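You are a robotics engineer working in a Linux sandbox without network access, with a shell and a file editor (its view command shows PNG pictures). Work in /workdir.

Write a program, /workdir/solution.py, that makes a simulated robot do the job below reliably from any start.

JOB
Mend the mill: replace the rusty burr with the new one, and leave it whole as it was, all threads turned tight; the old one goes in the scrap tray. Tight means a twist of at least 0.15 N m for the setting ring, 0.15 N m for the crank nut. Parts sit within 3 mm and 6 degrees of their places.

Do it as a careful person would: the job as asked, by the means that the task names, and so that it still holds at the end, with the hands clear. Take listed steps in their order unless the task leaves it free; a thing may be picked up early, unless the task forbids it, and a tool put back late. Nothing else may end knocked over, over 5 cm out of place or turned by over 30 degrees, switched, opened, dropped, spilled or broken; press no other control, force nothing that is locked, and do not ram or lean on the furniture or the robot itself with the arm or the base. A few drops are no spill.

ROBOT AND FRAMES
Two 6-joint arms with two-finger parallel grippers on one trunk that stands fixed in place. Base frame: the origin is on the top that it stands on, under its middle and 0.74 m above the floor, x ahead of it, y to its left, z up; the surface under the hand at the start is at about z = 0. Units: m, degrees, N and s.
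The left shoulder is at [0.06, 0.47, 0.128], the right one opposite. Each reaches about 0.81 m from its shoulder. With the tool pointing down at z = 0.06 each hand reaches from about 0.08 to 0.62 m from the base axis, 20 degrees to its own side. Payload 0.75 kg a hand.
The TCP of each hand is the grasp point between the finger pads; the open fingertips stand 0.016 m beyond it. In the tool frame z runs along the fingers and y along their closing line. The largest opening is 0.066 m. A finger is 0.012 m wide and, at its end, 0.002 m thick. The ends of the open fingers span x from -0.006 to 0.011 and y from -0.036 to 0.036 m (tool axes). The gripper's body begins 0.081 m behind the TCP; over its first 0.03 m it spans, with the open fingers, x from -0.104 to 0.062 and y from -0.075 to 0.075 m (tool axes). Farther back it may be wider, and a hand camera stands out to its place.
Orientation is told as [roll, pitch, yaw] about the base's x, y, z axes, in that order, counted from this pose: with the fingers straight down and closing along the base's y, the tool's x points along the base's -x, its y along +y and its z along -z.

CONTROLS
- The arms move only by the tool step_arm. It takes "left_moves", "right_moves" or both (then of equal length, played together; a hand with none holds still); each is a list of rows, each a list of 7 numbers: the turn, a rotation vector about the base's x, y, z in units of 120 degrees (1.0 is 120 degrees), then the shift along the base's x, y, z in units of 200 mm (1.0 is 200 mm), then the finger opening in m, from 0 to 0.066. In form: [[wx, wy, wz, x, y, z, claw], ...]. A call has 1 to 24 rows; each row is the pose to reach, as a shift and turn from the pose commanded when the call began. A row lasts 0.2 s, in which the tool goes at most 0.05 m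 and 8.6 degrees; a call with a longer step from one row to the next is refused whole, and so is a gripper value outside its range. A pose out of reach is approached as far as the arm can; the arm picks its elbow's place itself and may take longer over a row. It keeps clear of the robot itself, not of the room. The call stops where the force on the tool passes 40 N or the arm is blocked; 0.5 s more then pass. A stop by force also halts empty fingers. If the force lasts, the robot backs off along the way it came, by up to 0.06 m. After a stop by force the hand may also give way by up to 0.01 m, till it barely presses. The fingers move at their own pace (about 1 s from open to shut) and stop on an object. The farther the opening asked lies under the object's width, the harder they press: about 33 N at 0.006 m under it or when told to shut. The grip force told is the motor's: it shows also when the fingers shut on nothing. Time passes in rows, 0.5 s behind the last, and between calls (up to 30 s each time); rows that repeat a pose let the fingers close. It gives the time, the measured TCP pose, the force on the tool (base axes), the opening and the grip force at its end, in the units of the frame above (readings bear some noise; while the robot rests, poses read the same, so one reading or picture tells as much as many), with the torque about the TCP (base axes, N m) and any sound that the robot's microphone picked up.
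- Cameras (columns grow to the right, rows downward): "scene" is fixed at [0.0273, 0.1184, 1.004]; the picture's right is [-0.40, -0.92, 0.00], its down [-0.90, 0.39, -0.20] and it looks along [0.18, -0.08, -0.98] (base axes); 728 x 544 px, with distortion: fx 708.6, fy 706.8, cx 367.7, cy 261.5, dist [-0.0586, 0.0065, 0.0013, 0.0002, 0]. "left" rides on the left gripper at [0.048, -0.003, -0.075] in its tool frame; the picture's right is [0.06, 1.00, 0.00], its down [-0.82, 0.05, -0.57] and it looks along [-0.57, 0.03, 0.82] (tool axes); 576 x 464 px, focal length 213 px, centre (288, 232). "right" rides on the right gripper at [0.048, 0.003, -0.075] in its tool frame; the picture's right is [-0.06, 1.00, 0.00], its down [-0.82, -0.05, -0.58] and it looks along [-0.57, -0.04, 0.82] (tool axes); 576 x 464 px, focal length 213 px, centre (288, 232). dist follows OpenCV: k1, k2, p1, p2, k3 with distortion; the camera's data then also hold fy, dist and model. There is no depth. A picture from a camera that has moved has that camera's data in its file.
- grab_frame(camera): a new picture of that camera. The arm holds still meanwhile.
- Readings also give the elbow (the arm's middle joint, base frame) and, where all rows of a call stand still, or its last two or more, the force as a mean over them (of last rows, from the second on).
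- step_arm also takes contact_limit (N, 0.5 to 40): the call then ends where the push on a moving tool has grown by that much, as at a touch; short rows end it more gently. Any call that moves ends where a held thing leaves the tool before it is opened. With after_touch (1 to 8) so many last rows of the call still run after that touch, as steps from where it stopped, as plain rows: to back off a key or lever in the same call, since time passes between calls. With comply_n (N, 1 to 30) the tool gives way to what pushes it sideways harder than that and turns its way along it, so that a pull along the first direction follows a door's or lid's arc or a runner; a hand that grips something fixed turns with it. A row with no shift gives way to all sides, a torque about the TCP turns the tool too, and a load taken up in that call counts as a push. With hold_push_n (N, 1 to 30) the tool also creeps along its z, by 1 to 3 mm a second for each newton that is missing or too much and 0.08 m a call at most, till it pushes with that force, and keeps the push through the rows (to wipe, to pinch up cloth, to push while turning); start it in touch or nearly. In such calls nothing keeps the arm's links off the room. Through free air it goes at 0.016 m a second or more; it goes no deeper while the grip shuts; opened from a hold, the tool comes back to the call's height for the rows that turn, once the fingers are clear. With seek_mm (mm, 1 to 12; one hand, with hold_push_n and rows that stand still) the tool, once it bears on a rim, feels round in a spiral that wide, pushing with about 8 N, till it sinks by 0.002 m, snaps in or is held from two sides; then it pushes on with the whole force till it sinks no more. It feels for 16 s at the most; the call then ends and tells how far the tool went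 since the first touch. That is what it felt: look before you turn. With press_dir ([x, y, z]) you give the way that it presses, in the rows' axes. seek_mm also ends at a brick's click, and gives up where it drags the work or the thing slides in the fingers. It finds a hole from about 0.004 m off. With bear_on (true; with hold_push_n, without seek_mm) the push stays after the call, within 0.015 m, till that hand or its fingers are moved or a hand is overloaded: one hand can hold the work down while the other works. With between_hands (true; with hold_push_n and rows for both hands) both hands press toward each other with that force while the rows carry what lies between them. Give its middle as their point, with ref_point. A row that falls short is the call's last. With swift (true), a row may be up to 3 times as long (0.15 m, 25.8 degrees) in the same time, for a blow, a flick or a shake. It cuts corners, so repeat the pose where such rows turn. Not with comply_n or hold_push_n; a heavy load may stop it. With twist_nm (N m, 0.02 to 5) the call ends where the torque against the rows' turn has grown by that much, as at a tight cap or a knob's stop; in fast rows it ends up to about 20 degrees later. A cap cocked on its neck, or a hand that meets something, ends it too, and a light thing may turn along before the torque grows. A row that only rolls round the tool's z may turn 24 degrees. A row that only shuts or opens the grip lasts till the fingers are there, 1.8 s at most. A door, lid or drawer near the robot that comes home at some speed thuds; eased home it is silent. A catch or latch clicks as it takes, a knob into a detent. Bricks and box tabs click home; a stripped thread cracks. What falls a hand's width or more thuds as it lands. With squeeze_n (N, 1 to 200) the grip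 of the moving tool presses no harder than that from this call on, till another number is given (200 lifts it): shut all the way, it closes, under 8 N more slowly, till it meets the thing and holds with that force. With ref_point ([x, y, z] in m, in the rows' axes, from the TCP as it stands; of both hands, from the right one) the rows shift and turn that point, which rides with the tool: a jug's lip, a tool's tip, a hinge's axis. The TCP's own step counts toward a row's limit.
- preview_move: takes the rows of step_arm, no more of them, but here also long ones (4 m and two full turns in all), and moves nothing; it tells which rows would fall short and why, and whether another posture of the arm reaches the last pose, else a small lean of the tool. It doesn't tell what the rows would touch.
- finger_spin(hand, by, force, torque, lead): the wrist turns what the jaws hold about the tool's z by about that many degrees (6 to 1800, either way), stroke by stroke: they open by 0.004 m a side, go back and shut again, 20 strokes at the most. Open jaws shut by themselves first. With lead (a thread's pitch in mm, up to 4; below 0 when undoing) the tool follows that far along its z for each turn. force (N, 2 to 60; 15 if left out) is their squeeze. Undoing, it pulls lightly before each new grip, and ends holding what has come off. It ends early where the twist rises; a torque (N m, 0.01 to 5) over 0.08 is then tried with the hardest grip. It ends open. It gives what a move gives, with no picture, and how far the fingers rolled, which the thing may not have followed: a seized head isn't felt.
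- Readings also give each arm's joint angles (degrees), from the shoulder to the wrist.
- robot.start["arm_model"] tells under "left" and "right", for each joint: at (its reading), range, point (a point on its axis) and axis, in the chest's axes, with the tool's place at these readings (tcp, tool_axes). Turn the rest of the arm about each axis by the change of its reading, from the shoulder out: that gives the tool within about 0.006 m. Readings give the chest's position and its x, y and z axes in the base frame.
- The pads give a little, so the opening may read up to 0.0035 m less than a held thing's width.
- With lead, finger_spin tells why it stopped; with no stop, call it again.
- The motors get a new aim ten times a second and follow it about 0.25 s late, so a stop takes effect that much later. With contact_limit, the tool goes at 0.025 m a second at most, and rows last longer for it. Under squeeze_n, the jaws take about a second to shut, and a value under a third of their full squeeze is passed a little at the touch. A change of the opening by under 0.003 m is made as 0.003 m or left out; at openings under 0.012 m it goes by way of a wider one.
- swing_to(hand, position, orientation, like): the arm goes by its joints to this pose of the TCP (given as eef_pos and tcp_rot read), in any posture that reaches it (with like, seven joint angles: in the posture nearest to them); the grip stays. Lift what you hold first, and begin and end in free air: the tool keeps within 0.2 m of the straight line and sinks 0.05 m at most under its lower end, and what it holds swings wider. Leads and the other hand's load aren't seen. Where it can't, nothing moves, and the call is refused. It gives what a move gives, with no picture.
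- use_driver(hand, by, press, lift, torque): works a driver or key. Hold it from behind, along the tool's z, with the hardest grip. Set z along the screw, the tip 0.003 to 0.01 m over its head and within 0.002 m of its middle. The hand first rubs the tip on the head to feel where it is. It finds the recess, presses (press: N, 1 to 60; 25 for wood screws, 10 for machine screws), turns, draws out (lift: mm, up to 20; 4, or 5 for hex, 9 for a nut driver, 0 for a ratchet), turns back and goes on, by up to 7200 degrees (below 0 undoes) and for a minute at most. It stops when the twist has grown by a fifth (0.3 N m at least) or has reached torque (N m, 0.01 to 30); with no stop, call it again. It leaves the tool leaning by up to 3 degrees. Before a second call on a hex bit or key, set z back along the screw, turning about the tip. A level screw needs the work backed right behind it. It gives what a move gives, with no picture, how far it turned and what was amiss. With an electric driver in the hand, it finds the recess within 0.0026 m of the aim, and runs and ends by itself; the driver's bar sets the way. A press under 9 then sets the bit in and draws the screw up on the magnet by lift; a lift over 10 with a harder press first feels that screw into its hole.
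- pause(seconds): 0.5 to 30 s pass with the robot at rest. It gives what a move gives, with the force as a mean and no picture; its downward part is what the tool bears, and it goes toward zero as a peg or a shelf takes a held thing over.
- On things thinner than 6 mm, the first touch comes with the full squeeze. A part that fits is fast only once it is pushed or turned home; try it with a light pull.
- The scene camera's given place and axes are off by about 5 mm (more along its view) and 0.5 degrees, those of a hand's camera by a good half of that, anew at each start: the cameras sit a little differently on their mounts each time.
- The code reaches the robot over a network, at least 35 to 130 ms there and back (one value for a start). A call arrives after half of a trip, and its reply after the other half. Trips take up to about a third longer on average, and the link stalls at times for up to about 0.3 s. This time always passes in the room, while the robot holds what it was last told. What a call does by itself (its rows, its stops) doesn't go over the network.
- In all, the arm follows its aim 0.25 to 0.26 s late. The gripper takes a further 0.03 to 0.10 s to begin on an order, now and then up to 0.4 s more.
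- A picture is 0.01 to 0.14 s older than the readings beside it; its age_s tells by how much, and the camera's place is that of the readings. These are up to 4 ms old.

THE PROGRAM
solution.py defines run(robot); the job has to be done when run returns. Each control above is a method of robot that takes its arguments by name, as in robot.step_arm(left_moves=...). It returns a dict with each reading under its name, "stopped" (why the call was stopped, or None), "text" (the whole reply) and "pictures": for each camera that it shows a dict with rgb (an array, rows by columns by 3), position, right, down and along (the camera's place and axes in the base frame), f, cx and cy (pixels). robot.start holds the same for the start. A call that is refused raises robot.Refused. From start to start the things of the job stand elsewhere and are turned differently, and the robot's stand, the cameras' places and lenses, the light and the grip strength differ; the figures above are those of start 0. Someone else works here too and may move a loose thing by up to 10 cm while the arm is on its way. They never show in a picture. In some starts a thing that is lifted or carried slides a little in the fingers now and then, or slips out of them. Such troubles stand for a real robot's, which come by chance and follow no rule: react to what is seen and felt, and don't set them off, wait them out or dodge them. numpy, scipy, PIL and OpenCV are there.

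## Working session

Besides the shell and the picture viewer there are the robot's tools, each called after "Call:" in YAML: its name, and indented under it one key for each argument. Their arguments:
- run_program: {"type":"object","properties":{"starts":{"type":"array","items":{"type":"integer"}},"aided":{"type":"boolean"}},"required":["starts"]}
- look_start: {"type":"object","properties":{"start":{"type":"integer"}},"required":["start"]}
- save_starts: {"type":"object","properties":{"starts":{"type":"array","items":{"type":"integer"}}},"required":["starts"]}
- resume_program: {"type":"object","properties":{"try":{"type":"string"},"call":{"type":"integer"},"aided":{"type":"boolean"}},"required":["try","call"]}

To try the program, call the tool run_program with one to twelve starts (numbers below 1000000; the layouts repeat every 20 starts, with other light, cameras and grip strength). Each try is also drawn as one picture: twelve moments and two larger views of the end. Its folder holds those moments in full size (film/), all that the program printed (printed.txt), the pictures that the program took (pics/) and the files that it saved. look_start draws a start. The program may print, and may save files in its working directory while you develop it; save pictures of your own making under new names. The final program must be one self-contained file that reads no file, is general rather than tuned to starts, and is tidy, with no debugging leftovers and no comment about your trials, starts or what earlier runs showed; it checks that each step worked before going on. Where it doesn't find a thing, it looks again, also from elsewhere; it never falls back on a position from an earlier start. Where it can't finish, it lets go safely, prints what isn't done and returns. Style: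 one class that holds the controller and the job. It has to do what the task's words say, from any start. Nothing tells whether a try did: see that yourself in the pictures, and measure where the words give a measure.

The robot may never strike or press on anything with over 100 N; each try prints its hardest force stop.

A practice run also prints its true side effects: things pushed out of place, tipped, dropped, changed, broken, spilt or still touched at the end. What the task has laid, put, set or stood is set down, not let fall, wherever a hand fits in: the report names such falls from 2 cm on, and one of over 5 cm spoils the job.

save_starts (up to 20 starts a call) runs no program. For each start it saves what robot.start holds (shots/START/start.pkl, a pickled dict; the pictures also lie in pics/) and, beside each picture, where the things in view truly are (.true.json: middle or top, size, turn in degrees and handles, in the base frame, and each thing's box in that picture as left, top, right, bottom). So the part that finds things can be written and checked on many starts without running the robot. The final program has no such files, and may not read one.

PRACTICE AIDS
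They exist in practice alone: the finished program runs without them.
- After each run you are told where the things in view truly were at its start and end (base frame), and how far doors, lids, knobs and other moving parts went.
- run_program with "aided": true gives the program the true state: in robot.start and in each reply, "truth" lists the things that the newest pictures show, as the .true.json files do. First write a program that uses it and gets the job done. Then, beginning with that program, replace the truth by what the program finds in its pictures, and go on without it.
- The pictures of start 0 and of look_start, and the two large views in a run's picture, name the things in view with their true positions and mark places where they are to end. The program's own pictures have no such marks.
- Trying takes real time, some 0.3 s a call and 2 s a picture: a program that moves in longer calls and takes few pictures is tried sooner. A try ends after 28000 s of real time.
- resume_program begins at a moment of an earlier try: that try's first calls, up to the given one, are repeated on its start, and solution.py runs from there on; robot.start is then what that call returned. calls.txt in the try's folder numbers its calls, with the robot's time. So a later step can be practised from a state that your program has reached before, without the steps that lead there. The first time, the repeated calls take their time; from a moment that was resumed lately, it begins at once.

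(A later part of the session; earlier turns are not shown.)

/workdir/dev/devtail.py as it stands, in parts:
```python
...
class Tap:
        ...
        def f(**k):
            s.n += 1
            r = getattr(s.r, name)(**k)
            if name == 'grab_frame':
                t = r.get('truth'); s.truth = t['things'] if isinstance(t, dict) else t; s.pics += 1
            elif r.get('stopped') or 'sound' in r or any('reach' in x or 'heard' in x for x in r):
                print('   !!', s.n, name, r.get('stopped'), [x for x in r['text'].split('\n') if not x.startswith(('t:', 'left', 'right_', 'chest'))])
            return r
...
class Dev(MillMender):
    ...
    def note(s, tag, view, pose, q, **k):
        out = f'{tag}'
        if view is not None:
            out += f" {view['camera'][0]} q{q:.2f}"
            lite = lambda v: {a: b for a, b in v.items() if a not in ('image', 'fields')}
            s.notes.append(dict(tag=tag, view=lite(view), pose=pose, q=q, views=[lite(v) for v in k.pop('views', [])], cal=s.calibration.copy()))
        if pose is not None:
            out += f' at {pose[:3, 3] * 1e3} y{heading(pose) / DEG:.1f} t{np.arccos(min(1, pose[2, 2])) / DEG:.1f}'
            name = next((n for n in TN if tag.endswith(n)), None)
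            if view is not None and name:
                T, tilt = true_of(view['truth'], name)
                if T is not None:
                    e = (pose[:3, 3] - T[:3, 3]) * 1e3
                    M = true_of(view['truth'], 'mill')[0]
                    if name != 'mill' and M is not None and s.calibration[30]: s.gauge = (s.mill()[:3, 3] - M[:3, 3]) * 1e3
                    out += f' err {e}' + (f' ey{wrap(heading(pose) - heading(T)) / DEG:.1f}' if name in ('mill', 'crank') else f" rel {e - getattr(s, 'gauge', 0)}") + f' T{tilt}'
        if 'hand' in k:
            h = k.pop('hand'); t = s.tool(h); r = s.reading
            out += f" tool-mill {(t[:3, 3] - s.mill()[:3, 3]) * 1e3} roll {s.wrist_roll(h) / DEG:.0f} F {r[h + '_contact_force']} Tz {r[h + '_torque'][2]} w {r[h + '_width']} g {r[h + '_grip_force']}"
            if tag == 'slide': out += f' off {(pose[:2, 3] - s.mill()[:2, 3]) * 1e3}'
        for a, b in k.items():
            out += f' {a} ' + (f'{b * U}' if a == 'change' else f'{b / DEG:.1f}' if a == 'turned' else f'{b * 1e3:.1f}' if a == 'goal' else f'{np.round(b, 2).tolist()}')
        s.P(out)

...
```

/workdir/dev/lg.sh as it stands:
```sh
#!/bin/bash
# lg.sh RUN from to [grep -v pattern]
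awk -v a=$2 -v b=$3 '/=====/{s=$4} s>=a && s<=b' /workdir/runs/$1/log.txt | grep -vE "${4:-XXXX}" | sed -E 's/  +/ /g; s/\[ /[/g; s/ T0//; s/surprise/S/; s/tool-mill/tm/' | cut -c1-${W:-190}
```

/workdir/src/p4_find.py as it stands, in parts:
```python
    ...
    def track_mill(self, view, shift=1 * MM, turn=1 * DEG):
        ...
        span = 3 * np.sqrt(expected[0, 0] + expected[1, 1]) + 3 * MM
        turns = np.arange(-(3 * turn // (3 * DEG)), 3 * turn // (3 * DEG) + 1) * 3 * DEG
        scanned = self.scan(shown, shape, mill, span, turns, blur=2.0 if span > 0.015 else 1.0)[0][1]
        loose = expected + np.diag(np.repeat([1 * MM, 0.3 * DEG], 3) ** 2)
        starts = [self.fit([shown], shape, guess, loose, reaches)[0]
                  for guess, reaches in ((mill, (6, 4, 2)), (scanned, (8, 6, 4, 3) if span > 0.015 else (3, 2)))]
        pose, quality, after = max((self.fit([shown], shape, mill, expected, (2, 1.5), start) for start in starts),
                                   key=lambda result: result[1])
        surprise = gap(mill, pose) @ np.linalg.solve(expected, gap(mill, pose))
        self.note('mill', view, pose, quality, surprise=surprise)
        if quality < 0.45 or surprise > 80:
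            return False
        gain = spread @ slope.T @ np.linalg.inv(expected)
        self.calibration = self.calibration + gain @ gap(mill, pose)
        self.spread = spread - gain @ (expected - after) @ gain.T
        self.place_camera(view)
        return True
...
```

```bash
cd /workdir; for s in 6 8 9 13 14 15 16 17; do echo "######## $s"; grep -v "^  File\|^    [a-z]\|^Trace\|\^\^" runs/028_start$s/log.txt | tail -14 | sed -E 's/  +/ /g; s/\[ /[/g; s/ T0//; s/surprise/S/; s/tool-mill/tm/' | cut -c1-200; done
```

```text
######## 6
 186 252.0 slide at [226.0 -49.0 153.3] y57.7 t0.5 tm [-0.3 -0.1 169.8] roll -12 F [1.9, 3.1, -4.0] Tz -0.01 w 0.0188 g 22.8 off [-0.4 -0.2] goal 159.0
 187 253.2 slide at [226.1 -48.8 164.8] y57.6 t0.5 tm [-0.3 0.1 181.3] roll -12 F [0.2, 0.4, -3.7] Tz -0.01 w 0.0188 g 22.4 off [-0.3 -0.0] goal 170.0
 188 254.3 settle 1 [-0.3 0.1 -5.2] -> [0.1 -0.8 -3.3] rot 0.4
 189 254.3 mill r q0.81 at [225.9 -48.9 -0.0] y57.4 t0.1 err [-4.1 6.1 -0.0] ey0.4 S 0.71
 189 254.3 held crank r q0.48 at [227.0 -49.3 167.0] y57.5 t1.0 err [-4.1 5.0 10.0] ey0.5 T7 change [1.4 -0.3 0.1 -0.2 0.6 -0.1]
 193 259.6 held crank r q0.50 at [225.3 -339.7 72.2] y69.0 t1.0 err [1.0 5.2 10.2] ey1.0 T6 change [-0.0 -0.1 -0.2 -0.1 0.9 0.1]
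 193 259.6 there new burr r q0.69 at [191.2 -247.3 8.0] y0.0 t0.0 err [-9.8 7.7 0.0] rel [-5.6 1.8 0.0] scores [0.0, 0.69]
 193 259.6 there nut r q0.56 at [289.9 -377.8 8.0] y21.9 t0.0 err [2.9 6.2 0.0] rel [7.1 0.2 0.0] scores [0.56, 0.1]
 195 263.1 slide at [221.0 -339.5 17.1] y68.8 t0.3 tm [-5.8 -292.0 33.6] roll 31 F [1.5, 1.0, 1.7] Tz -0.03 w 0.0188 g 22.0 off [-4.8 -290.5] goal 17.6
 196 264.5 slide at [221.4 -339.0 14.0] y68.7 t0.1 tm [-5.5 -291.6 30.5] roll 31 F [0.8, 1.1, 2.5] Tz -0.03 w 0.0188 g 22.4 off [-4.4 -290.0] goal 13.9
 197 265.8 slide at [221.2 -339.7 9.8] y68.6 t0.0 tm [-5.7 -292.2 26.3] roll 31 F [0.9, 0.2, 2.7] Tz -0.03 w 0.0188 g 22.6 off [-4.6 -290.6] goal 10.2
 198 266.8 slide at [221.5 -339.2 7.7] y68.7 t0.1 tm [-5.3 -291.8 24.2] roll 32 F [-5.7, -4.0, 23.2] Tz -0.07 w 0.0187 g 22.4 off [-4.3 -290.2] goal 6.5
 !! 199 step_arm stopped in row 2 (right hand): the force on the tool passed its limit at 45 N (the readings are from after the stop); the commanded pose is now the measured one ["right joints allow a
RuntimeError: the right arm stopped: stopped in row 2 (right hand): the force on the tool passed its limit at 45 N (the readings are from after the stop); the commanded pose is now the measured one
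######## 8
 395 506.2 slide at [309.7 165.5 5.6] y-50.9 t0.3 tm [85.2 199.9 48.0] roll 4 F [-0.1, 0.2, 6.2] Tz 0.02 w 0.0189 g 22.7 off [87.6 198.5] goal 4.3
 396 507.1 slide at [310.7 164.7 5.4] y-50.9 t0.6 tm [86.1 199.3 47.8] roll 4 F [-1.4, 1.6, 13.0] Tz -0.01 w 0.0189 g 22.3 off [88.6 197.7] goal 0.6
 396 507.1 down rusty burr at [310.7 164.7 5.4] y-50.9 t0.6
 400 510.0 there rusty burr l q0.63 at [310.7 164.7 4.0] y-50.9 t0.0 err [3.7 -1.3 0.0] rel [4.6 -1.3 0.0] scores [0.63]
 403 514.9 CHECKPOINT after 5
 403 514.9 ===== 6 put on the new burr
 406 519.2 inspect new burr r q0.52 at [204.5 -217.6 7.6] y-0.0 t0.4 err [-2.5 -0.6 -0.4] rel [-1.6 -0.6 -0.4]
 408 524.4 inspect new burr r q0.36 at [204.6 -216.7 8.6] y1.1 t0.7 err [-2.4 0.3 0.6] rel [-1.5 0.3 0.6]
 408 524.4 inspected new burr r q0.75 at [204.5 -217.0 8.6] y0.7 t0.2 err [-2.5 0.0 0.6] rel [-1.6 -0.0 0.6]
 410 528.4 settle 0 [-0.0 0.3 0.5] -> [-0.0 0.3 0.5] rot 0.3
 418 536.6 settle 7 [0.9 1.6 0.4] -> [-0.2 -0.2 0.4] rot 0.1
 421 539.3 held new burr r q0.60 at [204.2 -217.4 67.7] y61.5 t1.4 err [-2.8 1.6 59.7] rel [-1.9 1.6 59.7] T1 change [0.5 0.0 -1.8 -0.0 -1.0 -0.1]
 !! 422 step_arm stopped in row 1 (right hand): the held thing left the tool; the commanded pose is now the measured one ["right joints allow a turn about the tool's z of: [170.0, -170.0]", 'stopped i
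RuntimeError: the right arm stopped: stopped in row 1 (right hand): the held thing left the tool; the commanded pose is now the measured one
######## 9
 594 778.1 settle 4 [-0.8 -0.4 7.1] -> [0.2 0.2 1.4] rot 0.2
 595 779.3 grip tm [-0.6 0.0 144.5] roll 59 F [0.6, 2.1, 4.7] Tz -0.05 w 0.0288 g 29.1 goal 143.0
 596 780.5 turn tm [-0.6 -0.1 144.2] roll 53 F [0.2, -1.0, 13.2] Tz 0.19 w 0.0288 g 29.0 turned -6.0
 597 781.5 turn tm [-0.4 -0.2 144.2] roll 47 F [-2.3, -9.6, 7.4] Tz 0.41 w 0.0285 g 29.0 turned -12.0
 598 782.5 turn tm [-0.2 -0.6 144.2] roll 41 F [0.8, -1.6, 13.6] Tz 0.45 w 0.0288 g 29.2 turned -18.0
 602 786.5 CHECKPOINT after 9
 602 786.5 ===== 10 put on the crank
 607 797.1 inspect crank r q0.61 at [289.7 -319.3 7.7] y33.2 t1.7 err [-0.1 4.6 -0.3] ey0.2
 609 802.8 inspect crank r q0.61 at [291.9 -320.6 9.8] y32.7 t0.2 err [2.2 3.3 1.8] ey-0.3
 609 802.8 inspected crank r q0.49 at [292.9 -318.8 1.6] y33.2 t2.2 err [3.1 5.0 -6.4] ey0.2
 614 808.1 settle 3 [0.8 0.7 2.2] -> [-0.1 0.2 -0.7] rot 0.1
 !! 619 step_arm stopped in row 2 (right hand): the force on the tool passed its limit at 42 N (the readings are from after the stop); the commanded pose is now the measured one ["right joints allow a
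 MillMender.settle(s, hand, pose, tolerance)
RuntimeError: the right arm stopped: stopped in row 2 (right hand): the force on the tool passed its limit at 42 N (the readings are from after the stop); the commanded pose is now the measured one
######## 13
 161 212.5 ===== 2 take off the crank
 165 219.3 mill r q0.72 at [274.1 -28.9 -0.4] y19.2 t0.1 err [-1.9 -2.9 -0.4] ey0.2 S 2.71
 165 219.3 crank r q0.71 at [274.8 -29.0 136.5] y19.6 t5.4 err [-2.5 -3.4 9.5] ey0.6 T7
 167 222.1 settle 0 [0.2 -0.5 -0.8] -> [0.2 -0.5 -0.8] rot 0.2
 169 223.7 mill r q0.57 at [273.8 -29.0 0.1] y19.3 t0.1 err [-2.2 -3.0 0.1] ey0.3 S 1.02
 172 227.0 settle 3 [1.4 0.8 2.1] -> [-0.2 0.0 -0.9] rot 0.1
 174 229.6 slide at [273.9 -29.7 145.1] y19.5 t0.2 tm [0.0 -0.5 162.3] roll -47 F [-0.8, -2.1, -3.6] Tz -0.03 w 0.0187 g 22.9 off [0.2 -0.5] goal 148.0
 175 230.7 slide at [273.7 -30.2 153.9] y19.6 t0.2 tm [-0.1 -1.0 171.1] roll -47 F [-0.7, -3.0, -3.6] Tz -0.03 w 0.0187 g 23.1 off [0.1 -1.0] goal 159.0
 176 231.9 slide at [273.5 -29.7 168.9] y19.5 t0.0 tm [-0.4 -0.6 186.1] roll -47 F [-3.2, -5.8, -3.2] Tz 0.03 w 0.0187 g 22.6 off [-0.2 -0.5] goal 170.0
 176 231.9 settle 0 [-0.2 -0.5 -1.1] -> [-0.2 -0.5 -1.1] rot 0.1
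 177 231.9 mill r q0.66 at [273.8 -28.9 -0.5] y19.4 t0.1 err [-2.2 -2.9 -0.5] ey0.4 S 1.49
 177 231.9 held crank r q0.49 at [275.3 -29.0 168.7] y20.0 t0.9 err [-2.0 -3.3 8.7] ey1.0 T7 change [1.6 0.2 -0.7 -0.0 0.9 0.4]
 !! 179 step_arm stopped in row 13 (right hand): the held thing left the tool; the commanded pose is now the measured one ["right joints allow a turn about the tool's z of: [140.0, -210.0]", 'heard: t
RuntimeError: the right arm stopped: stopped in row 13 (right hand): the held thing left the tool; the commanded pose is now the measured one
######## 14
 129 183.4 grip tm [-0.2 0.0 172.3] roll -122 F [-1.2, -3.3, 0.9] Tz -0.02 w 0.0231 g 23.1 goal 173.4
 130 185.4 turn tm [-0.4 -0.5 172.6] roll -12 F [-1.0, -1.2, -2.0] Tz -0.05 w 0.0231 g 22.9 turned 2083.0
 131 187.1 turn tm [-0.1 -0.5 172.7] roll 33 F [-1.6, -3.2, -3.1] Tz -0.01 w 0.0231 g 22.8 turned 2128.0
 132 188.7 turn tm [0.1 -0.4 172.8] roll 78 F [0.2, -1.1, -1.5] Tz 0.01 w 0.0231 g 22.2 turned 2173.0
 133 190.5 turn tm [0.4 0.0 173.4] roll 123 F [1.0, 0.0, -0.2] Tz 0.0 w 0.0231 g 23.2 turned 2218.0
 134 191.9 turn tm [0.3 -0.2 173.3] roll 160 F [-0.5, -2.5, -1.4] Tz -0.03 w 0.0231 g 22.7 turned 2254.9
 136 192.8 lifted mill r q0.70 at [163.4 12.7 -1.8] y55.5 t0.1 err [1.4 -0.3 -1.8] ey-0.5 tm [-0.1 -0.8 176.6] roll 160 F [-1.2, -5.3, -3.4] Tz 0.0 w 0.0231 g 22.9 goal 173.3
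 137 194.1 slide at [163.3 11.6 163.9] y-122.6 t0.2 tm [-0.2 -1.3 182.8] roll 160 F [-1.9, -6.1, -3.6] Tz 0.02 w 0.0231 g 23.0 off [0.2 -0.8] goal 165.9
 138 194.9 slide at [163.0 11.2 168.9] y-122.7 t0.3 tm [-0.5 -1.7 187.8] roll 160 F [-1.8, -7.0, -3.5] Tz 0.02 w 0.0231 g 22.6 off [-0.1 -1.2] goal 170.0
 138 194.9 settle 0 [-0.1 -1.2 -1.1] -> [-0.1 -1.2 -1.1] rot 0.2
 139 194.9 mill r q0.84 at [163.4 12.6 -0.4] y55.5 t0.1 err [1.4 -0.4 -0.4] ey-0.5 S 1.09
 139 194.9 held nut r q0.74 at [162.9 11.3 169.1] y-122.5 t0.3 err [1.9 0.3 0.1] rel [0.5 0.5 0.1] change [1.2 0.3 0.3 0.1 0.0 0.2]
 !! 142 step_arm stopped in row 8 (right hand): the held thing left the tool; the commanded pose is now the measured one ["right joints allow a turn about the tool's z of: [170.0, -170.0]", 'heard: th
RuntimeError: the right arm stopped: stopped in row 8 (right hand): the held thing left the tool; the commanded pose is now the measured one
######## 15
 430 579.0 slide at [259.4 -21.5 76.8] y65.9 t0.2 tm [-0.4 1.1 121.6] roll -3 F [0.1, 0.5, 0.7] Tz 0.03 w 0.019 g 22.3 off [0.0 1.7] goal 75.8
 431 580.2 slide at [259.4 -21.5 70.0] y66.1 t0.4 tm [-0.4 1.0 114.8] roll -3 F [1.4, 0.9, 7.6] Tz 0.03 w 0.019 g 23.0 off [0.1 1.7] goal 66.0
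 435 584.2 CHECKPOINT after 6
 435 584.2 ===== 7 put on the spring
 440 594.4 inspect spring r q0.31 at [341.5 -330.4 9.4] y28.0 t4.4 err [-6.5 -12.4 -21.6] rel [-7.8 -7.1 -21.6]
 442 599.9 inspect spring r q0.10 at [354.0 -327.9 8.0] y27.6 t2.9 err [6.0 -9.9 -23.0] rel [4.7 -4.6 -23.0]
 446 604.9 spring s q0.28 at [349.2 -320.8 9.1] y0.0 t1.4 err [1.2 -2.8 -21.9] rel [-0.1 2.5 -21.9]
 448 609.4 inspect spring r q0.31 at [341.6 -331.2 11.0] y-0.3 t3.3 err [-6.4 -13.2 -20.0] rel [-7.7 -8.0 -20.0]
 450 614.9 inspect spring r q0.09 at [347.1 -320.2 9.7] y0.9 t0.9 err [-0.9 -2.2 -21.3] rel [-2.3 3.0 -21.3]
 454 620.0 spring s q0.26 at [349.5 -321.1 8.4] y0.0 t1.5 err [1.5 -3.1 -22.6] rel [0.2 2.1 -22.6]
 456 624.5 inspect spring r q0.29 at [342.9 -330.6 12.8] y-0.3 t3.2 err [-5.1 -12.6 -18.2] rel [-6.5 -7.3 -18.2]
 458 630.0 inspect spring r q0.15 at [347.7 -321.4 6.4] y-0.8 t5.8 err [-0.3 -3.4 -24.6] rel [-1.6 1.8 -24.6]
 462 635.0 spring s q0.24 at [349.6 -320.6 9.0] y0.1 t1.5 err [1.6 -2.6 -22.0] rel [0.3 2.7 -22.0]
RuntimeError: the spring does not stay where it was seen
######## 16
 10 17.1 mill r q0.52 at [316.7 -62.9 -4.3] y93.4 t0.6 err [-12.3 -26.9 -4.3] ey0.4 S 20.41
 12 21.2 mill r q0.44 at [329.9 -60.6 0.6] y92.2 t0.6 err [0.9 -24.6 0.6] ey-0.8 S 53.93
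 14 24.5 mill r q0.40 at [327.8 -62.6 -0.2] y92.4 t0.2 err [-1.2 -26.6 -0.2] ey-0.6 S 5.47
 16 27.6 mill r q0.36 at [328.9 -63.1 0.5] y92.2 t0.2 err [-0.1 -27.1 0.5] ey-0.8 S 6.25
 18 29.8 mill r q0.45 at [324.4 -63.9 -3.4] y92.4 t0.4 err [-4.6 -27.9 -3.4] ey-0.6 S 29.81
 20 32.0 mill r q0.51 at [324.4 -54.6 1.0] y92.6 t0.4 err [-4.6 -18.6 1.0] ey-0.4 S 67.78
 20 32.0 cal [-0.61, -0.58, -1.12, -0.73, 2.34, 0.53, 0.14, 0.11, -0.31] [4.4 8.4 5.2] [1.36, -0.76, -0.4] mill [323.2 -58.6 92.6]
 24 35.8 new burr s q0.60 at [265.3 -302.3 7.6] y0.5 t0.7 err [-7.7 -21.3 -0.4] rel [-1.9 1.3 -0.4]
 25 37.3 CHECKPOINT after 0
 25 37.3 ===== 1 take off the nut
 28 42.1 mill r q0.49 at [326.4 -53.9 0.3] y90.0 t0.2 err [-2.6 -17.9 0.3] ey-3.0 S 18.05
 33 48.2 mill r q0.34 at [329.9 -54.4 -0.9] y92.2 t0.1 err [0.9 -18.4 -0.9] ey-0.8 S 6.49
 33 48.2 mill r q0.34 at [329.9 -54.4 -0.9] y92.2 t0.2 err [0.9 -18.4 -0.9] ey-0.8 S 5.07
RuntimeError: the mill is not where it was
######## 17
 488 610.0 held new burr r q0.27 at [232.6 11.6 170.2] y71.1 t0.4 err [9.6 5.6 0.2] rel [1.4 3.9 0.2] T13 change [-0.5 -0.1 -0.7 -0.2 0.0 0.1]
 494 616.0 settle 5 [1.3 -1.6 3.0] -> [-0.4 0.0 0.0] rot 0.1
 495 617.0 slide at [232.0 17.3 157.1] y71.0 t0.1 tm [0.8 3.3 201.4] roll 4 F [4.2, 10.6, 4.9] Tz 0.01 w 0.0186 g 23.0 off [0.9 3.6] goal 155.1
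 496 618.0 slide at [232.2 17.6 157.2] y71.0 t1.5 tm [0.5 2.4 201.5] roll 4 F [2.0, 7.2, 10.6] Tz 0.05 w 0.0186 g 23.8 off [1.0 3.9] goal 145.2
 497 619.2 slide at [231.5 15.9 164.9] y71.1 t0.0 tm [0.2 1.9 209.3] roll 4 F [-2.5, -8.8, -4.5] Tz 0.01 w 0.0186 g 23.2 off [0.3 2.3] goal 165.7
 498 620.0 slide at [231.5 15.9 169.6] y71.2 t0.0 tm [0.2 1.9 214.0] roll 4 F [-2.9, -10.5, -5.0] Tz -0.02 w 0.0186 g 23.9 off [0.3 2.2] goal 170.0
 499 620.0 mill r q0.95 at [231.4 13.9 0.1] y63.9 t0.1 err [8.4 1.9 0.1] ey-0.1 S 1.16
 499 620.0 held new burr r q0.26 at [231.7 15.2 168.8] y71.2 t0.3 err [9.7 5.2 -0.2] rel [1.4 3.7 -0.2] T13 change [-0.5 -0.1 -0.9 -0.2 0.1 -0.1]
 508 629.2 settle 8 [-0.4 1.1 -2.4] -> [0.7 0.8 -1.2] rot 0.2
 509 630.2 slide at [231.2 11.8 158.1] y71.3 t0.7 tm [-0.4 -2.7 202.5] roll 4 F [2.6, 9.5, 7.2] Tz -0.01 w 0.0186 g 23.9 off [-0.1 -1.8] goal 154.0
 510 631.6 slide at [231.5 12.9 158.0] y71.3 t1.5 tm [-0.3 -2.2 202.3] roll 4 F [1.8, 6.3, 11.4] Tz -0.01 w 0.0186 g 23.3 off [0.2 -0.7] goal 144.2
 511 632.8 slide at [230.4 9.7 166.4] y71.3 t0.2 tm [-0.9 -4.1 210.8] roll 4 F [-3.7, -9.2, -4.5] Tz -0.02 w 0.0186 g 23.6 off [-0.9 -3.9] goal 166.0
 512 633.6 slide at [230.2 9.2 170.3] y71.3 t0.1 tm [-1.0 -4.6 214.7] roll 4 F [-3.5, -9.3, -4.8] Tz 0.0 w 0.0186 g 23.6 off [-1.0 -4.3] goal 170.0
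RuntimeError: the new burr does not go onto the shaft
```

```bash
cd /workdir; grep -h '!!' runs/028_start{8,13,14}/log.txt; tail -5 runs/028_start8/calls.txt; python3 - <<'EOF'
import cv2,glob,numpy as np
ims=[]
for s in (8,13,14,15):
    p=sorted([f for f in glob.glob(f'/workdir/runs/028_start{s}/pics/*.png')],key=lambda f:int(f.split('/')[-1].split('_')[0]))
    ims.append(np.hstack([cv2.resize(cv2.imread(f),(500,380)) for f in p[-2:]]))
cv2.imwrite('/workdir/v/a.png',np.vstack([np.hstack(ims[:2]),np.hstack(ims[2:])]))
EOF
```

```text
   !! 422 step_arm stopped in row 1 (right hand): the held thing left the tool; the commanded pose is now the measured one ["right joints allow a turn about the tool's z of: [170.0, -170.0]", 'stopped in row 1 (right hand): the held thing left the tool; the commanded pose is now the measured one']
   !! 179 step_arm stopped in row 13 (right hand): the held thing left the tool; the commanded pose is now the measured one ["right joints allow a turn about the tool's z of: [140.0, -210.0]", 'heard: thud', 'stopped in row 13 (right hand): the held thing left the tool; the commanded pose is now the measured one']
   !! 142 step_arm stopped in row 8 (right hand): the held thing left the tool; the commanded pose is now the measured one ["right joints allow a turn about the tool's z of: [170.0, -170.0]", 'heard: thud', 'stopped in row 8 (right hand): the held thing left the tool; the commanded pose is now the measured one']
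420 539.3 s step_arm
421 539.4 s grab_frame
422 540.2 s step_arm
423 540.2 s grab_frame
424 540.3 s grab_frame
```

View /workdir/v/a.png

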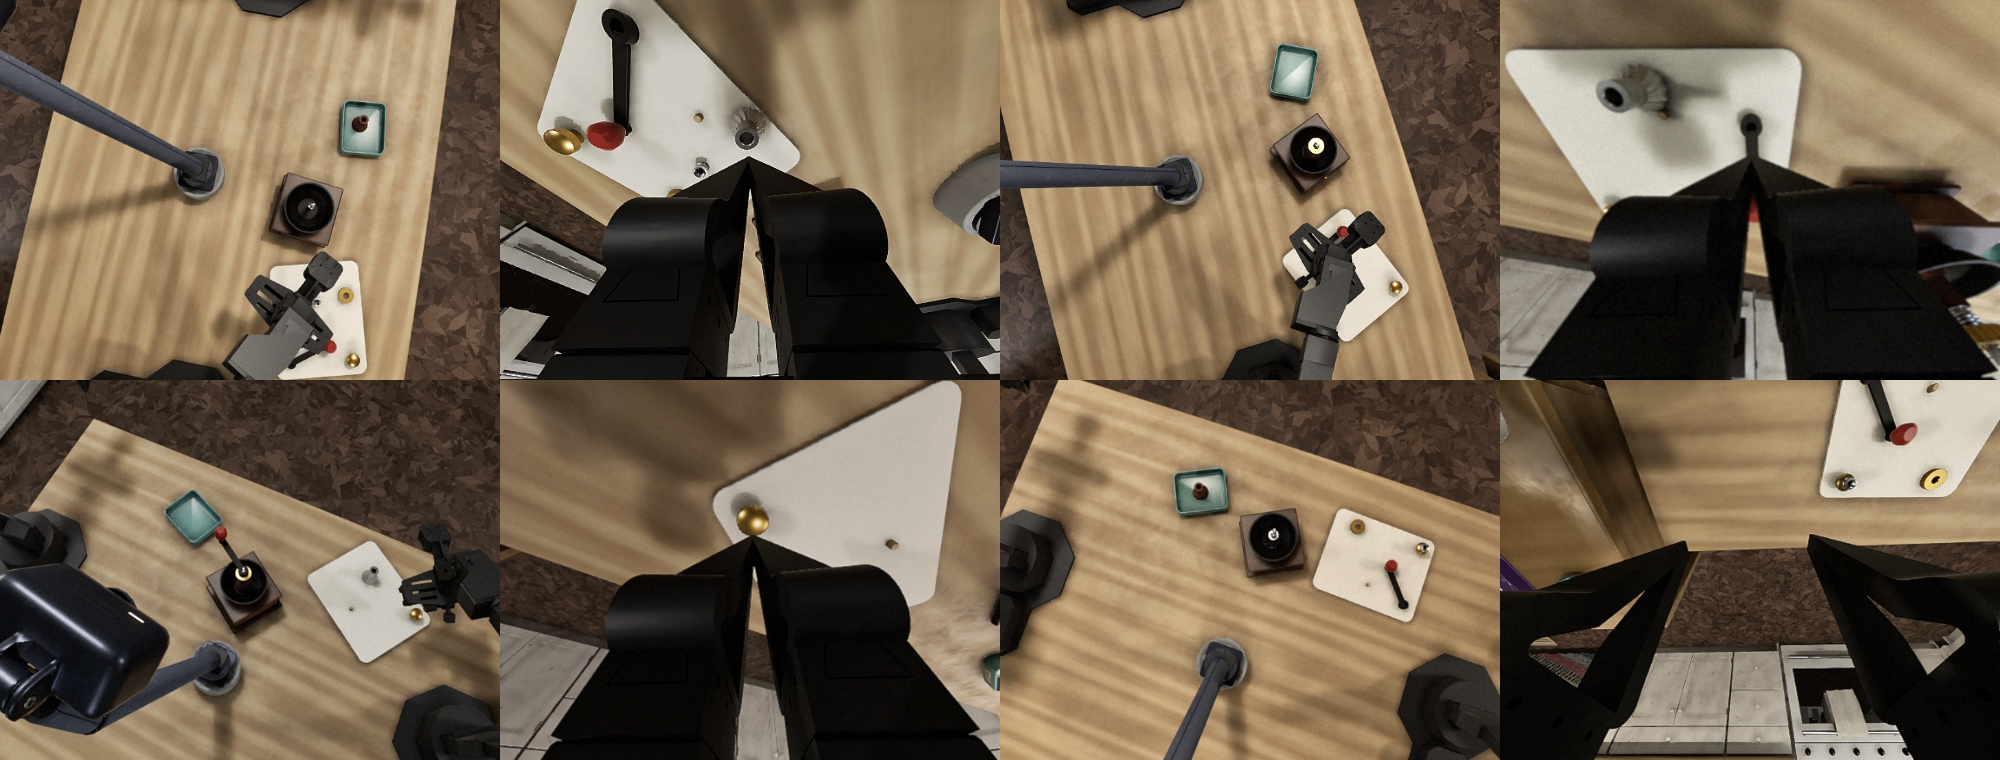

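```bash
cd /workdir; W=170 dev/lg.sh 028_start15 1 4 "turn|grip|slide|settle| mill r"; echo; W=170 dev/lg.sh 028_start16 0 0; W=170 dev/lg.sh 028_start17 6 6 "slide|settle" | head -24;  W=170 dev/lg.sh 028_start17 0 0 | tail -4
```

```text
 25 38.6 ===== 1 take off the nut
 146 201.9 held nut r q0.93 at [258.1 -23.1 168.3] y-131.5 t0.2 err [1.1 -5.1 0.3] rel [0.7 -0.0 0.3] change [1.4 0.0 0.4 0.1 -0.3 0.0]
 151 211.3 held nut r q0.98 at [347.0 -324.2 72.3] y27.3 t0.5 err [-1.0 -5.2 0.3] rel [-1.4 -0.1 0.3] T1 change [0.2 0.0 -0.9 0.0 -0.2 0.1]
 151 211.3 there new burr r q0.45 at [222.8 -248.9 8.0] y0.1 t0.0 err [-0.2 -5.9 0.0] rel [-0.6 -0.9 0.0] scores [0.23, 0.45]
 158 220.4 down nut at [348.9 -323.3 6.6] y27.0 t0.6
 162 223.5 there nut r q0.67 at [348.9 -323.3 8.0] y27.0 t0.0 err [-0.1 -4.3 0.0] rel [-0.4 0.7 0.0] scores [0.67]
 163 224.6 CHECKPOINT after 1
 163 224.6 ===== 2 take off the crank
 167 231.7 crank r q0.60 at [258.6 -22.1 136.9] y116.4 t6.2 err [1.5 -5.7 9.9] ey-0.6 T7
 180 245.9 held crank r q0.52 at [257.3 -22.3 169.4] y116.9 t0.2 err [0.3 -5.9 8.4] ey-0.1 T6 change [1.4 0.1 0.0 -0.1 0.2 0.6]
 184 251.3 held crank r q0.55 at [227.0 -320.3 73.8] y42.2 t1.3 err [-1.8 -5.2 9.8] ey0.2 T6 change [-0.1 -0.0 0.4 -0.1 1.0 0.1]
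 184 251.3 there new burr r q0.56 at [222.8 -248.9 8.0] y0.1 t0.0 err [-0.2 -5.9 0.0] rel [-0.5 -0.5 0.0] scores [0.56, 0.47]
 184 251.3 there nut r q0.06 at [348.9 -323.3 8.0] y27.0 t0.0 err [-0.1 -4.3 0.0] rel [-0.4 1.1 0.0] scores [0.0, 0.06]
 188 256.5 nut s q0.46 at [348.2 -323.8 10.2] y0.3 t1.1 err [-0.8 -4.8 2.2] rel [-1.1 0.6 2.2]
 191 259.4 held crank r q0.54 at [227.0 -320.5 74.3] y42.1 t0.3 err [-1.8 -4.4 9.3] ey0.1 T6 change [-0.2 -0.0 0.3 -0.1 -0.0 -0.0]
 191 259.4 there new burr r q0.50 at [222.8 -248.9 8.0] y0.1 t0.0 err [-0.2 -5.9 0.0] rel [-0.5 -0.5 0.0] scores [0.5, 0.48]
 191 259.4 there nut r q0.03 at [348.2 -323.8 8.0] y0.3 t0.0 err [-0.8 -4.8 0.0] rel [-1.1 0.6 0.0] scores [0.0, 0.03]
 195 264.5 nut s q0.47 at [348.5 -324.0 9.3] y0.0 t1.1 err [-0.5 -5.0 1.3] rel [-0.8 0.4 1.3]
 198 267.5 held crank r q0.44 at [227.5 -320.0 73.8] y42.6 t0.1 err [-1.8 -5.4 17.8] ey1.6 T11 change [-0.2 -0.1 0.1 0.0 -0.2 0.3]
 198 267.5 there new burr r q0.60 at [222.8 -248.9 8.0] y0.1 t0.0 err [-0.2 -5.9 0.0] rel [-0.5 -0.5 0.0] scores [0.6, 0.46]
 198 267.5 there nut r q0.03 at [348.5 -324.0 8.0] y0.0 t0.0 err [-0.5 -5.0 0.0] rel [-0.8 0.4 0.0] scores [0.0, 0.03]
 202 272.6 nut s q0.40 at [348.2 -323.6 10.7] y-0.1 t0.4 err [-0.8 -4.6 2.7] rel [-1.1 0.8 2.7]
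 209 286.6 down crank at [226.9 -318.7 6.1] y42.5 t0.1
 213 289.7 there crank r q0.15 at [226.9 -318.7 8.0] y42.5 t0.0 err [-0.4 -3.3 0.0] ey3.5 scores [0.15]
 214 290.8 CHECKPOINT after 2
 214 290.8 ===== 3 take off the ring
 282 382.5 held ring r q0.76 at [257.8 -23.9 170.2] y-132.4 t0.4 err [0.8 -4.9 0.2] rel [-0.4 -0.8 0.2] change [2.1 0.1 0.7 -0.1 0.2 -0.4]
 287 391.6 held ring r q0.78 at [352.1 -183.7 74.4] y44.3 t0.4 err [0.1 -4.7 0.4] rel [-1.0 -0.7 0.4] T1 change [0.2 -0.2 -0.2 -0.2 -0.3 -0.0]
 287 391.6 there new burr r q0.48 at [222.8 -248.9 8.0] y0.1 t0.0 err [-0.2 -6.9 0.0] rel [-1.3 -2.9 0.0] scores [0.0, 0.48]
 287 391.6 there nut r q0.08 at [348.2 -323.6 8.0] y-0.1 t0.0 err [-0.8 -4.6 0.0] rel [-1.9 -0.5 0.0] scores [0.03, 0.08]
 287 391.6 there crank r q0.69 at [226.9 -318.7 8.0] y42.5 t0.0 err [-0.4 -3.3 0.0] ey3.5 scores [0.0, 0.69]
 291 396.8 nut s q0.48 at [293.2 -272.3 8.6] y0.4 t0.4 err [-55.8 46.7 0.6] rel [-56.9 50.8 0.6]
 294 400.4 held ring r q0.76 at [352.5 -184.2 74.4] y44.5 t0.4 err [0.5 -5.2 0.4] rel [-0.6 -1.2 0.4] T1 change [0.1 -0.0 -0.1 -0.2 -0.2 0.0]
 294 400.4 there new burr r q0.45 at [222.8 -248.9 8.0] y0.1 t0.0 err [-0.2 -6.9 0.0] rel [-1.3 -2.9 0.0] scores [0.0, 0.45]
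 294 400.4 there nut r q0.52 at [293.2 -272.3 8.0] y0.4 t0.0 err [-55.8 46.7 0.0] rel [-56.9 50.8 0.0] scores [0.0, 0.52]
 294 400.4 there crank r q0.69 at [226.9 -318.7 8.0] y42.5 t0.0 err [-0.4 -3.3 0.0] ey3.5 scores [0.0, 0.69]
 300 408.1 down ring at [351.9 -183.6 7.8] y44.7 t0.2
 304 411.2 there ring r q0.63 at [351.9 -183.6 8.0] y44.7 t0.0 err [-0.1 -4.6 0.0] rel [-1.2 -0.6 0.0] scores [0.63]
 305 412.3 CHECKPOINT after 3
 305 412.3 ===== 4 take off the spring
 329 441.9 held spring r q0.43 at [258.1 -23.7 168.0] y66.4 t0.3 err [0.1 -5.7 0.0] rel [-0.4 -0.5 0.0] change [-0.1 0.2 0.1 0.1 0.0 0.0]
 333 447.6 held spring r q0.63 at [348.4 -322.5 72.0] y27.1 t0.3 err [-0.6 -5.5 -2.0] rel [-1.1 -0.3 -2.0] change [1.3 -0.1 -1.4 -0.1 -0.4 -0.1]
 333 447.6 there new burr r q0.45 at [222.8 -248.9 8.0] y0.1 t0.0 err [-0.2 -6.9 0.0] rel [-0.7 -1.7 0.0] scores [0.22, 0.45]
 333 447.6 there nut r q0.47 at [293.2 -272.3 8.0] y0.4 t0.0 err [-55.8 46.7 0.0] rel [-56.3 52.0 0.0] scores [0.3, 0.47]
 333 447.6 there crank r q0.61 at [226.9 -318.7 8.0] y42.5 t0.0 err [-0.4 -3.3 0.0] ey3.5 scores [0.28, 0.61]
 333 447.6 there ring r q0.73 at [351.9 -183.6 8.0] y44.7 t0.0 err [-0.1 -4.6 0.0] rel [-0.6 0.6 0.0] scores [0.73, 0.6]
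 335 452.1 down spring at [348.5 -323.4 26.4] y27.0 t0.5
 339 455.4 there spring r q0.35 at [348.5 -323.4 8.0] y27.0 t0.0 err [0.5 -5.4 -23.0] rel [-0.0 -0.2 -23.0] scores [0.35]
 340 456.4 CHECKPOINT after 4

 0 0.0 ===== 0 find the things
 3 3.6 board s q0.93 at [290.4 -286.9 -5.5] y115.5 t0.1 err [2.4 3.1 -5.5] rel [2.4 3.1 -5.5]
 3 3.6 mill s q0.77 at [332.1 -32.8 -7.6] y93.2 t0.4 err [3.1 3.2 -7.6] ey0.2
 3 3.6 tray s q0.95 at [272.1 191.1 -21.0] y81.5 t0.4 err [2.1 3.1 -21.0] rel [2.1 3.1 -21.0]
 6 8.8 mill r q0.56 at [319.7 -42.3 1.7] y94.2 t3.9 err [-9.3 -6.3 1.7] ey1.2 S 22.03
 8 13.0 mill r q0.59 at [315.2 -66.3 0.5] y94.0 t2.7 err [-13.8 -30.3 0.5] ey1.0 S 32.56
 10 17.1 mill r q0.52 at [316.7 -62.9 -4.3] y93.4 t0.6 err [-12.3 -26.9 -4.3] ey0.4 S 20.41
 12 21.2 mill r q0.44 at [329.9 -60.6 0.6] y92.2 t0.6 err [0.9 -24.6 0.6] ey-0.8 S 53.93
 14 24.5 mill r q0.40 at [327.8 -62.6 -0.2] y92.4 t0.2 err [-1.2 -26.6 -0.2] ey-0.6 S 5.47
 16 27.6 mill r q0.36 at [328.9 -63.1 0.5] y92.2 t0.2 err [-0.1 -27.1 0.5] ey-0.8 S 6.25
 18 29.8 mill r q0.45 at [324.4 -63.9 -3.4] y92.4 t0.4 err [-4.6 -27.9 -3.4] ey-0.6 S 29.81
 20 32.0 mill r q0.51 at [324.4 -54.6 1.0] y92.6 t0.4 err [-4.6 -18.6 1.0] ey-0.4 S 67.78
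 20 32.0 cal [-0.61, -0.58, -1.12, -0.73, 2.34, 0.53, 0.14, 0.11, -0.31] [4.4 8.4 5.2] [1.36, -0.76, -0.4] mill [323.2 -58.6 92.6]
 24 35.8 new burr s q0.60 at [265.3 -302.3 7.6] y0.5 t0.7 err [-7.7 -21.3 -0.4] rel [-1.9 1.3 -0.4]
 25 37.3 CHECKPOINT after 0
 395 511.9 ===== 6 put on the new burr
 398 517.3 inspect new burr r q0.29 at [193.2 -138.5 5.1] y0.9 t1.6 err [6.2 7.5 6.1] rel [-3.2 4.7 6.1] T16
 400 522.7 inspect new burr r q0.16 at [195.2 -135.7 -2.8] y-0.2 t1.0 err [8.2 10.3 -1.8] rel [-1.1 7.5 -1.8] T16
 400 522.7 inspected new burr r q0.45 at [195.5 -137.4 3.2] y-0.2 t2.8 err [8.5 8.6 4.2] rel [-0.9 5.8 4.2] T16
 414 537.9 held new burr r q0.31 at [195.5 -137.9 67.6] y68.7 t2.7 err [11.5 7.1 0.6] rel [2.2 4.3 0.6] T13 change [-0.2 0.1 -1.5 0.0 -0.3 -0.2]
 417 542.0 mill r q0.95 at [232.3 14.7 -0.3] y63.9 t0.1 err [9.3 2.7 -0.3] ey-0.1 S 2.13
 417 542.0 held new burr r q0.26 at [233.1 14.1 179.0] y70.0 t0.5 err [11.1 6.1 1.0] rel [2.0 3.6 1.0] T14 change [-0.5 -0.1 -1.1 -0.2 -0.3 -0.4]
 429 553.4 mill r q0.94 at [232.2 14.7 -0.2] y63.9 t0.1 err [9.2 2.7 -0.2] ey-0.1 S 2.31
 429 553.4 held new burr r q0.30 at [232.3 12.7 169.9] y70.5 t0.3 err [10.3 5.7 0.9] rel [1.3 3.4 0.9] T14 change [-0.6 -0.2 -0.9 -0.2 -0.2 0.0]
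 443 566.7 mill r q0.94 at [232.1 14.5 -0.1] y63.8 t0.1 err [9.1 2.5 -0.1] ey-0.2 S 2.0
 443 566.7 held new burr r q0.27 at [232.2 12.5 169.9] y70.5 t0.4 err [10.2 5.5 0.9] rel [1.3 3.3 0.9] T14 change [-0.8 -0.1 -0.6 -0.1 -0.4 -0.1]
 452 575.5 mill r q0.96 at [231.8 14.6 -0.1] y63.9 t0.1 err [8.8 2.6 -0.1] ey-0.1 S 1.81
 452 575.5 held new burr r q0.30 at [231.9 13.4 169.2] y70.6 t0.2 err [9.9 5.4 0.2] rel [1.4 3.1 0.2] T13 change [-0.6 -0.1 -0.9 -0.2 -0.1 -0.1]
 466 589.2 mill r q0.97 at [231.9 14.3 -0.2] y63.8 t0.1 err [8.9 2.3 -0.2] ey-0.2 S 1.56
 466 589.2 held new burr r q0.26 at [230.5 11.5 168.9] y70.7 t0.1 err [10.5 5.5 0.9] rel [1.8 3.5 0.9] T13 change [-0.5 -0.1 -0.9 -0.1 -0.1 -0.1]
 474 596.5 mill r q0.98 at [231.7 14.1 -0.2] y63.9 t0.1 err [8.7 2.1 -0.2] ey-0.1 S 1.77
 474 596.5 held new burr r q0.27 at [230.3 12.2 170.1] y70.7 t0.4 err [10.3 5.2 0.1] rel [1.7 3.3 0.1] T13 change [-0.7 -0.3 -0.6 -0.3 -0.1 -0.2]
 488 610.0 mill r q0.97 at [231.4 14.0 -0.0] y63.9 t0.1 err [8.4 2.0 -0.0] ey-0.1 S 1.73
 488 610.0 held new burr r q0.27 at [232.6 11.6 170.2] y71.1 t0.4 err [9.6 5.6 0.2] rel [1.4 3.9 0.2] T13 change [-0.5 -0.1 -0.7 -0.2 0.0 0.1]
 499 620.0 mill r q0.95 at [231.4 13.9 0.1] y63.9 t0.1 err [8.4 1.9 0.1] ey-0.1 S 1.16
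 499 620.0 held new burr r q0.26 at [231.7 15.2 168.8] y71.2 t0.3 err [9.7 5.2 -0.2] rel [1.4 3.7 -0.2] T13 change [-0.5 -0.1 -0.9 -0.2 0.1 -0.1]
Traceback (most recent call last):
 File "solution.py", line 1318, in dev
 action(*arguments)
```

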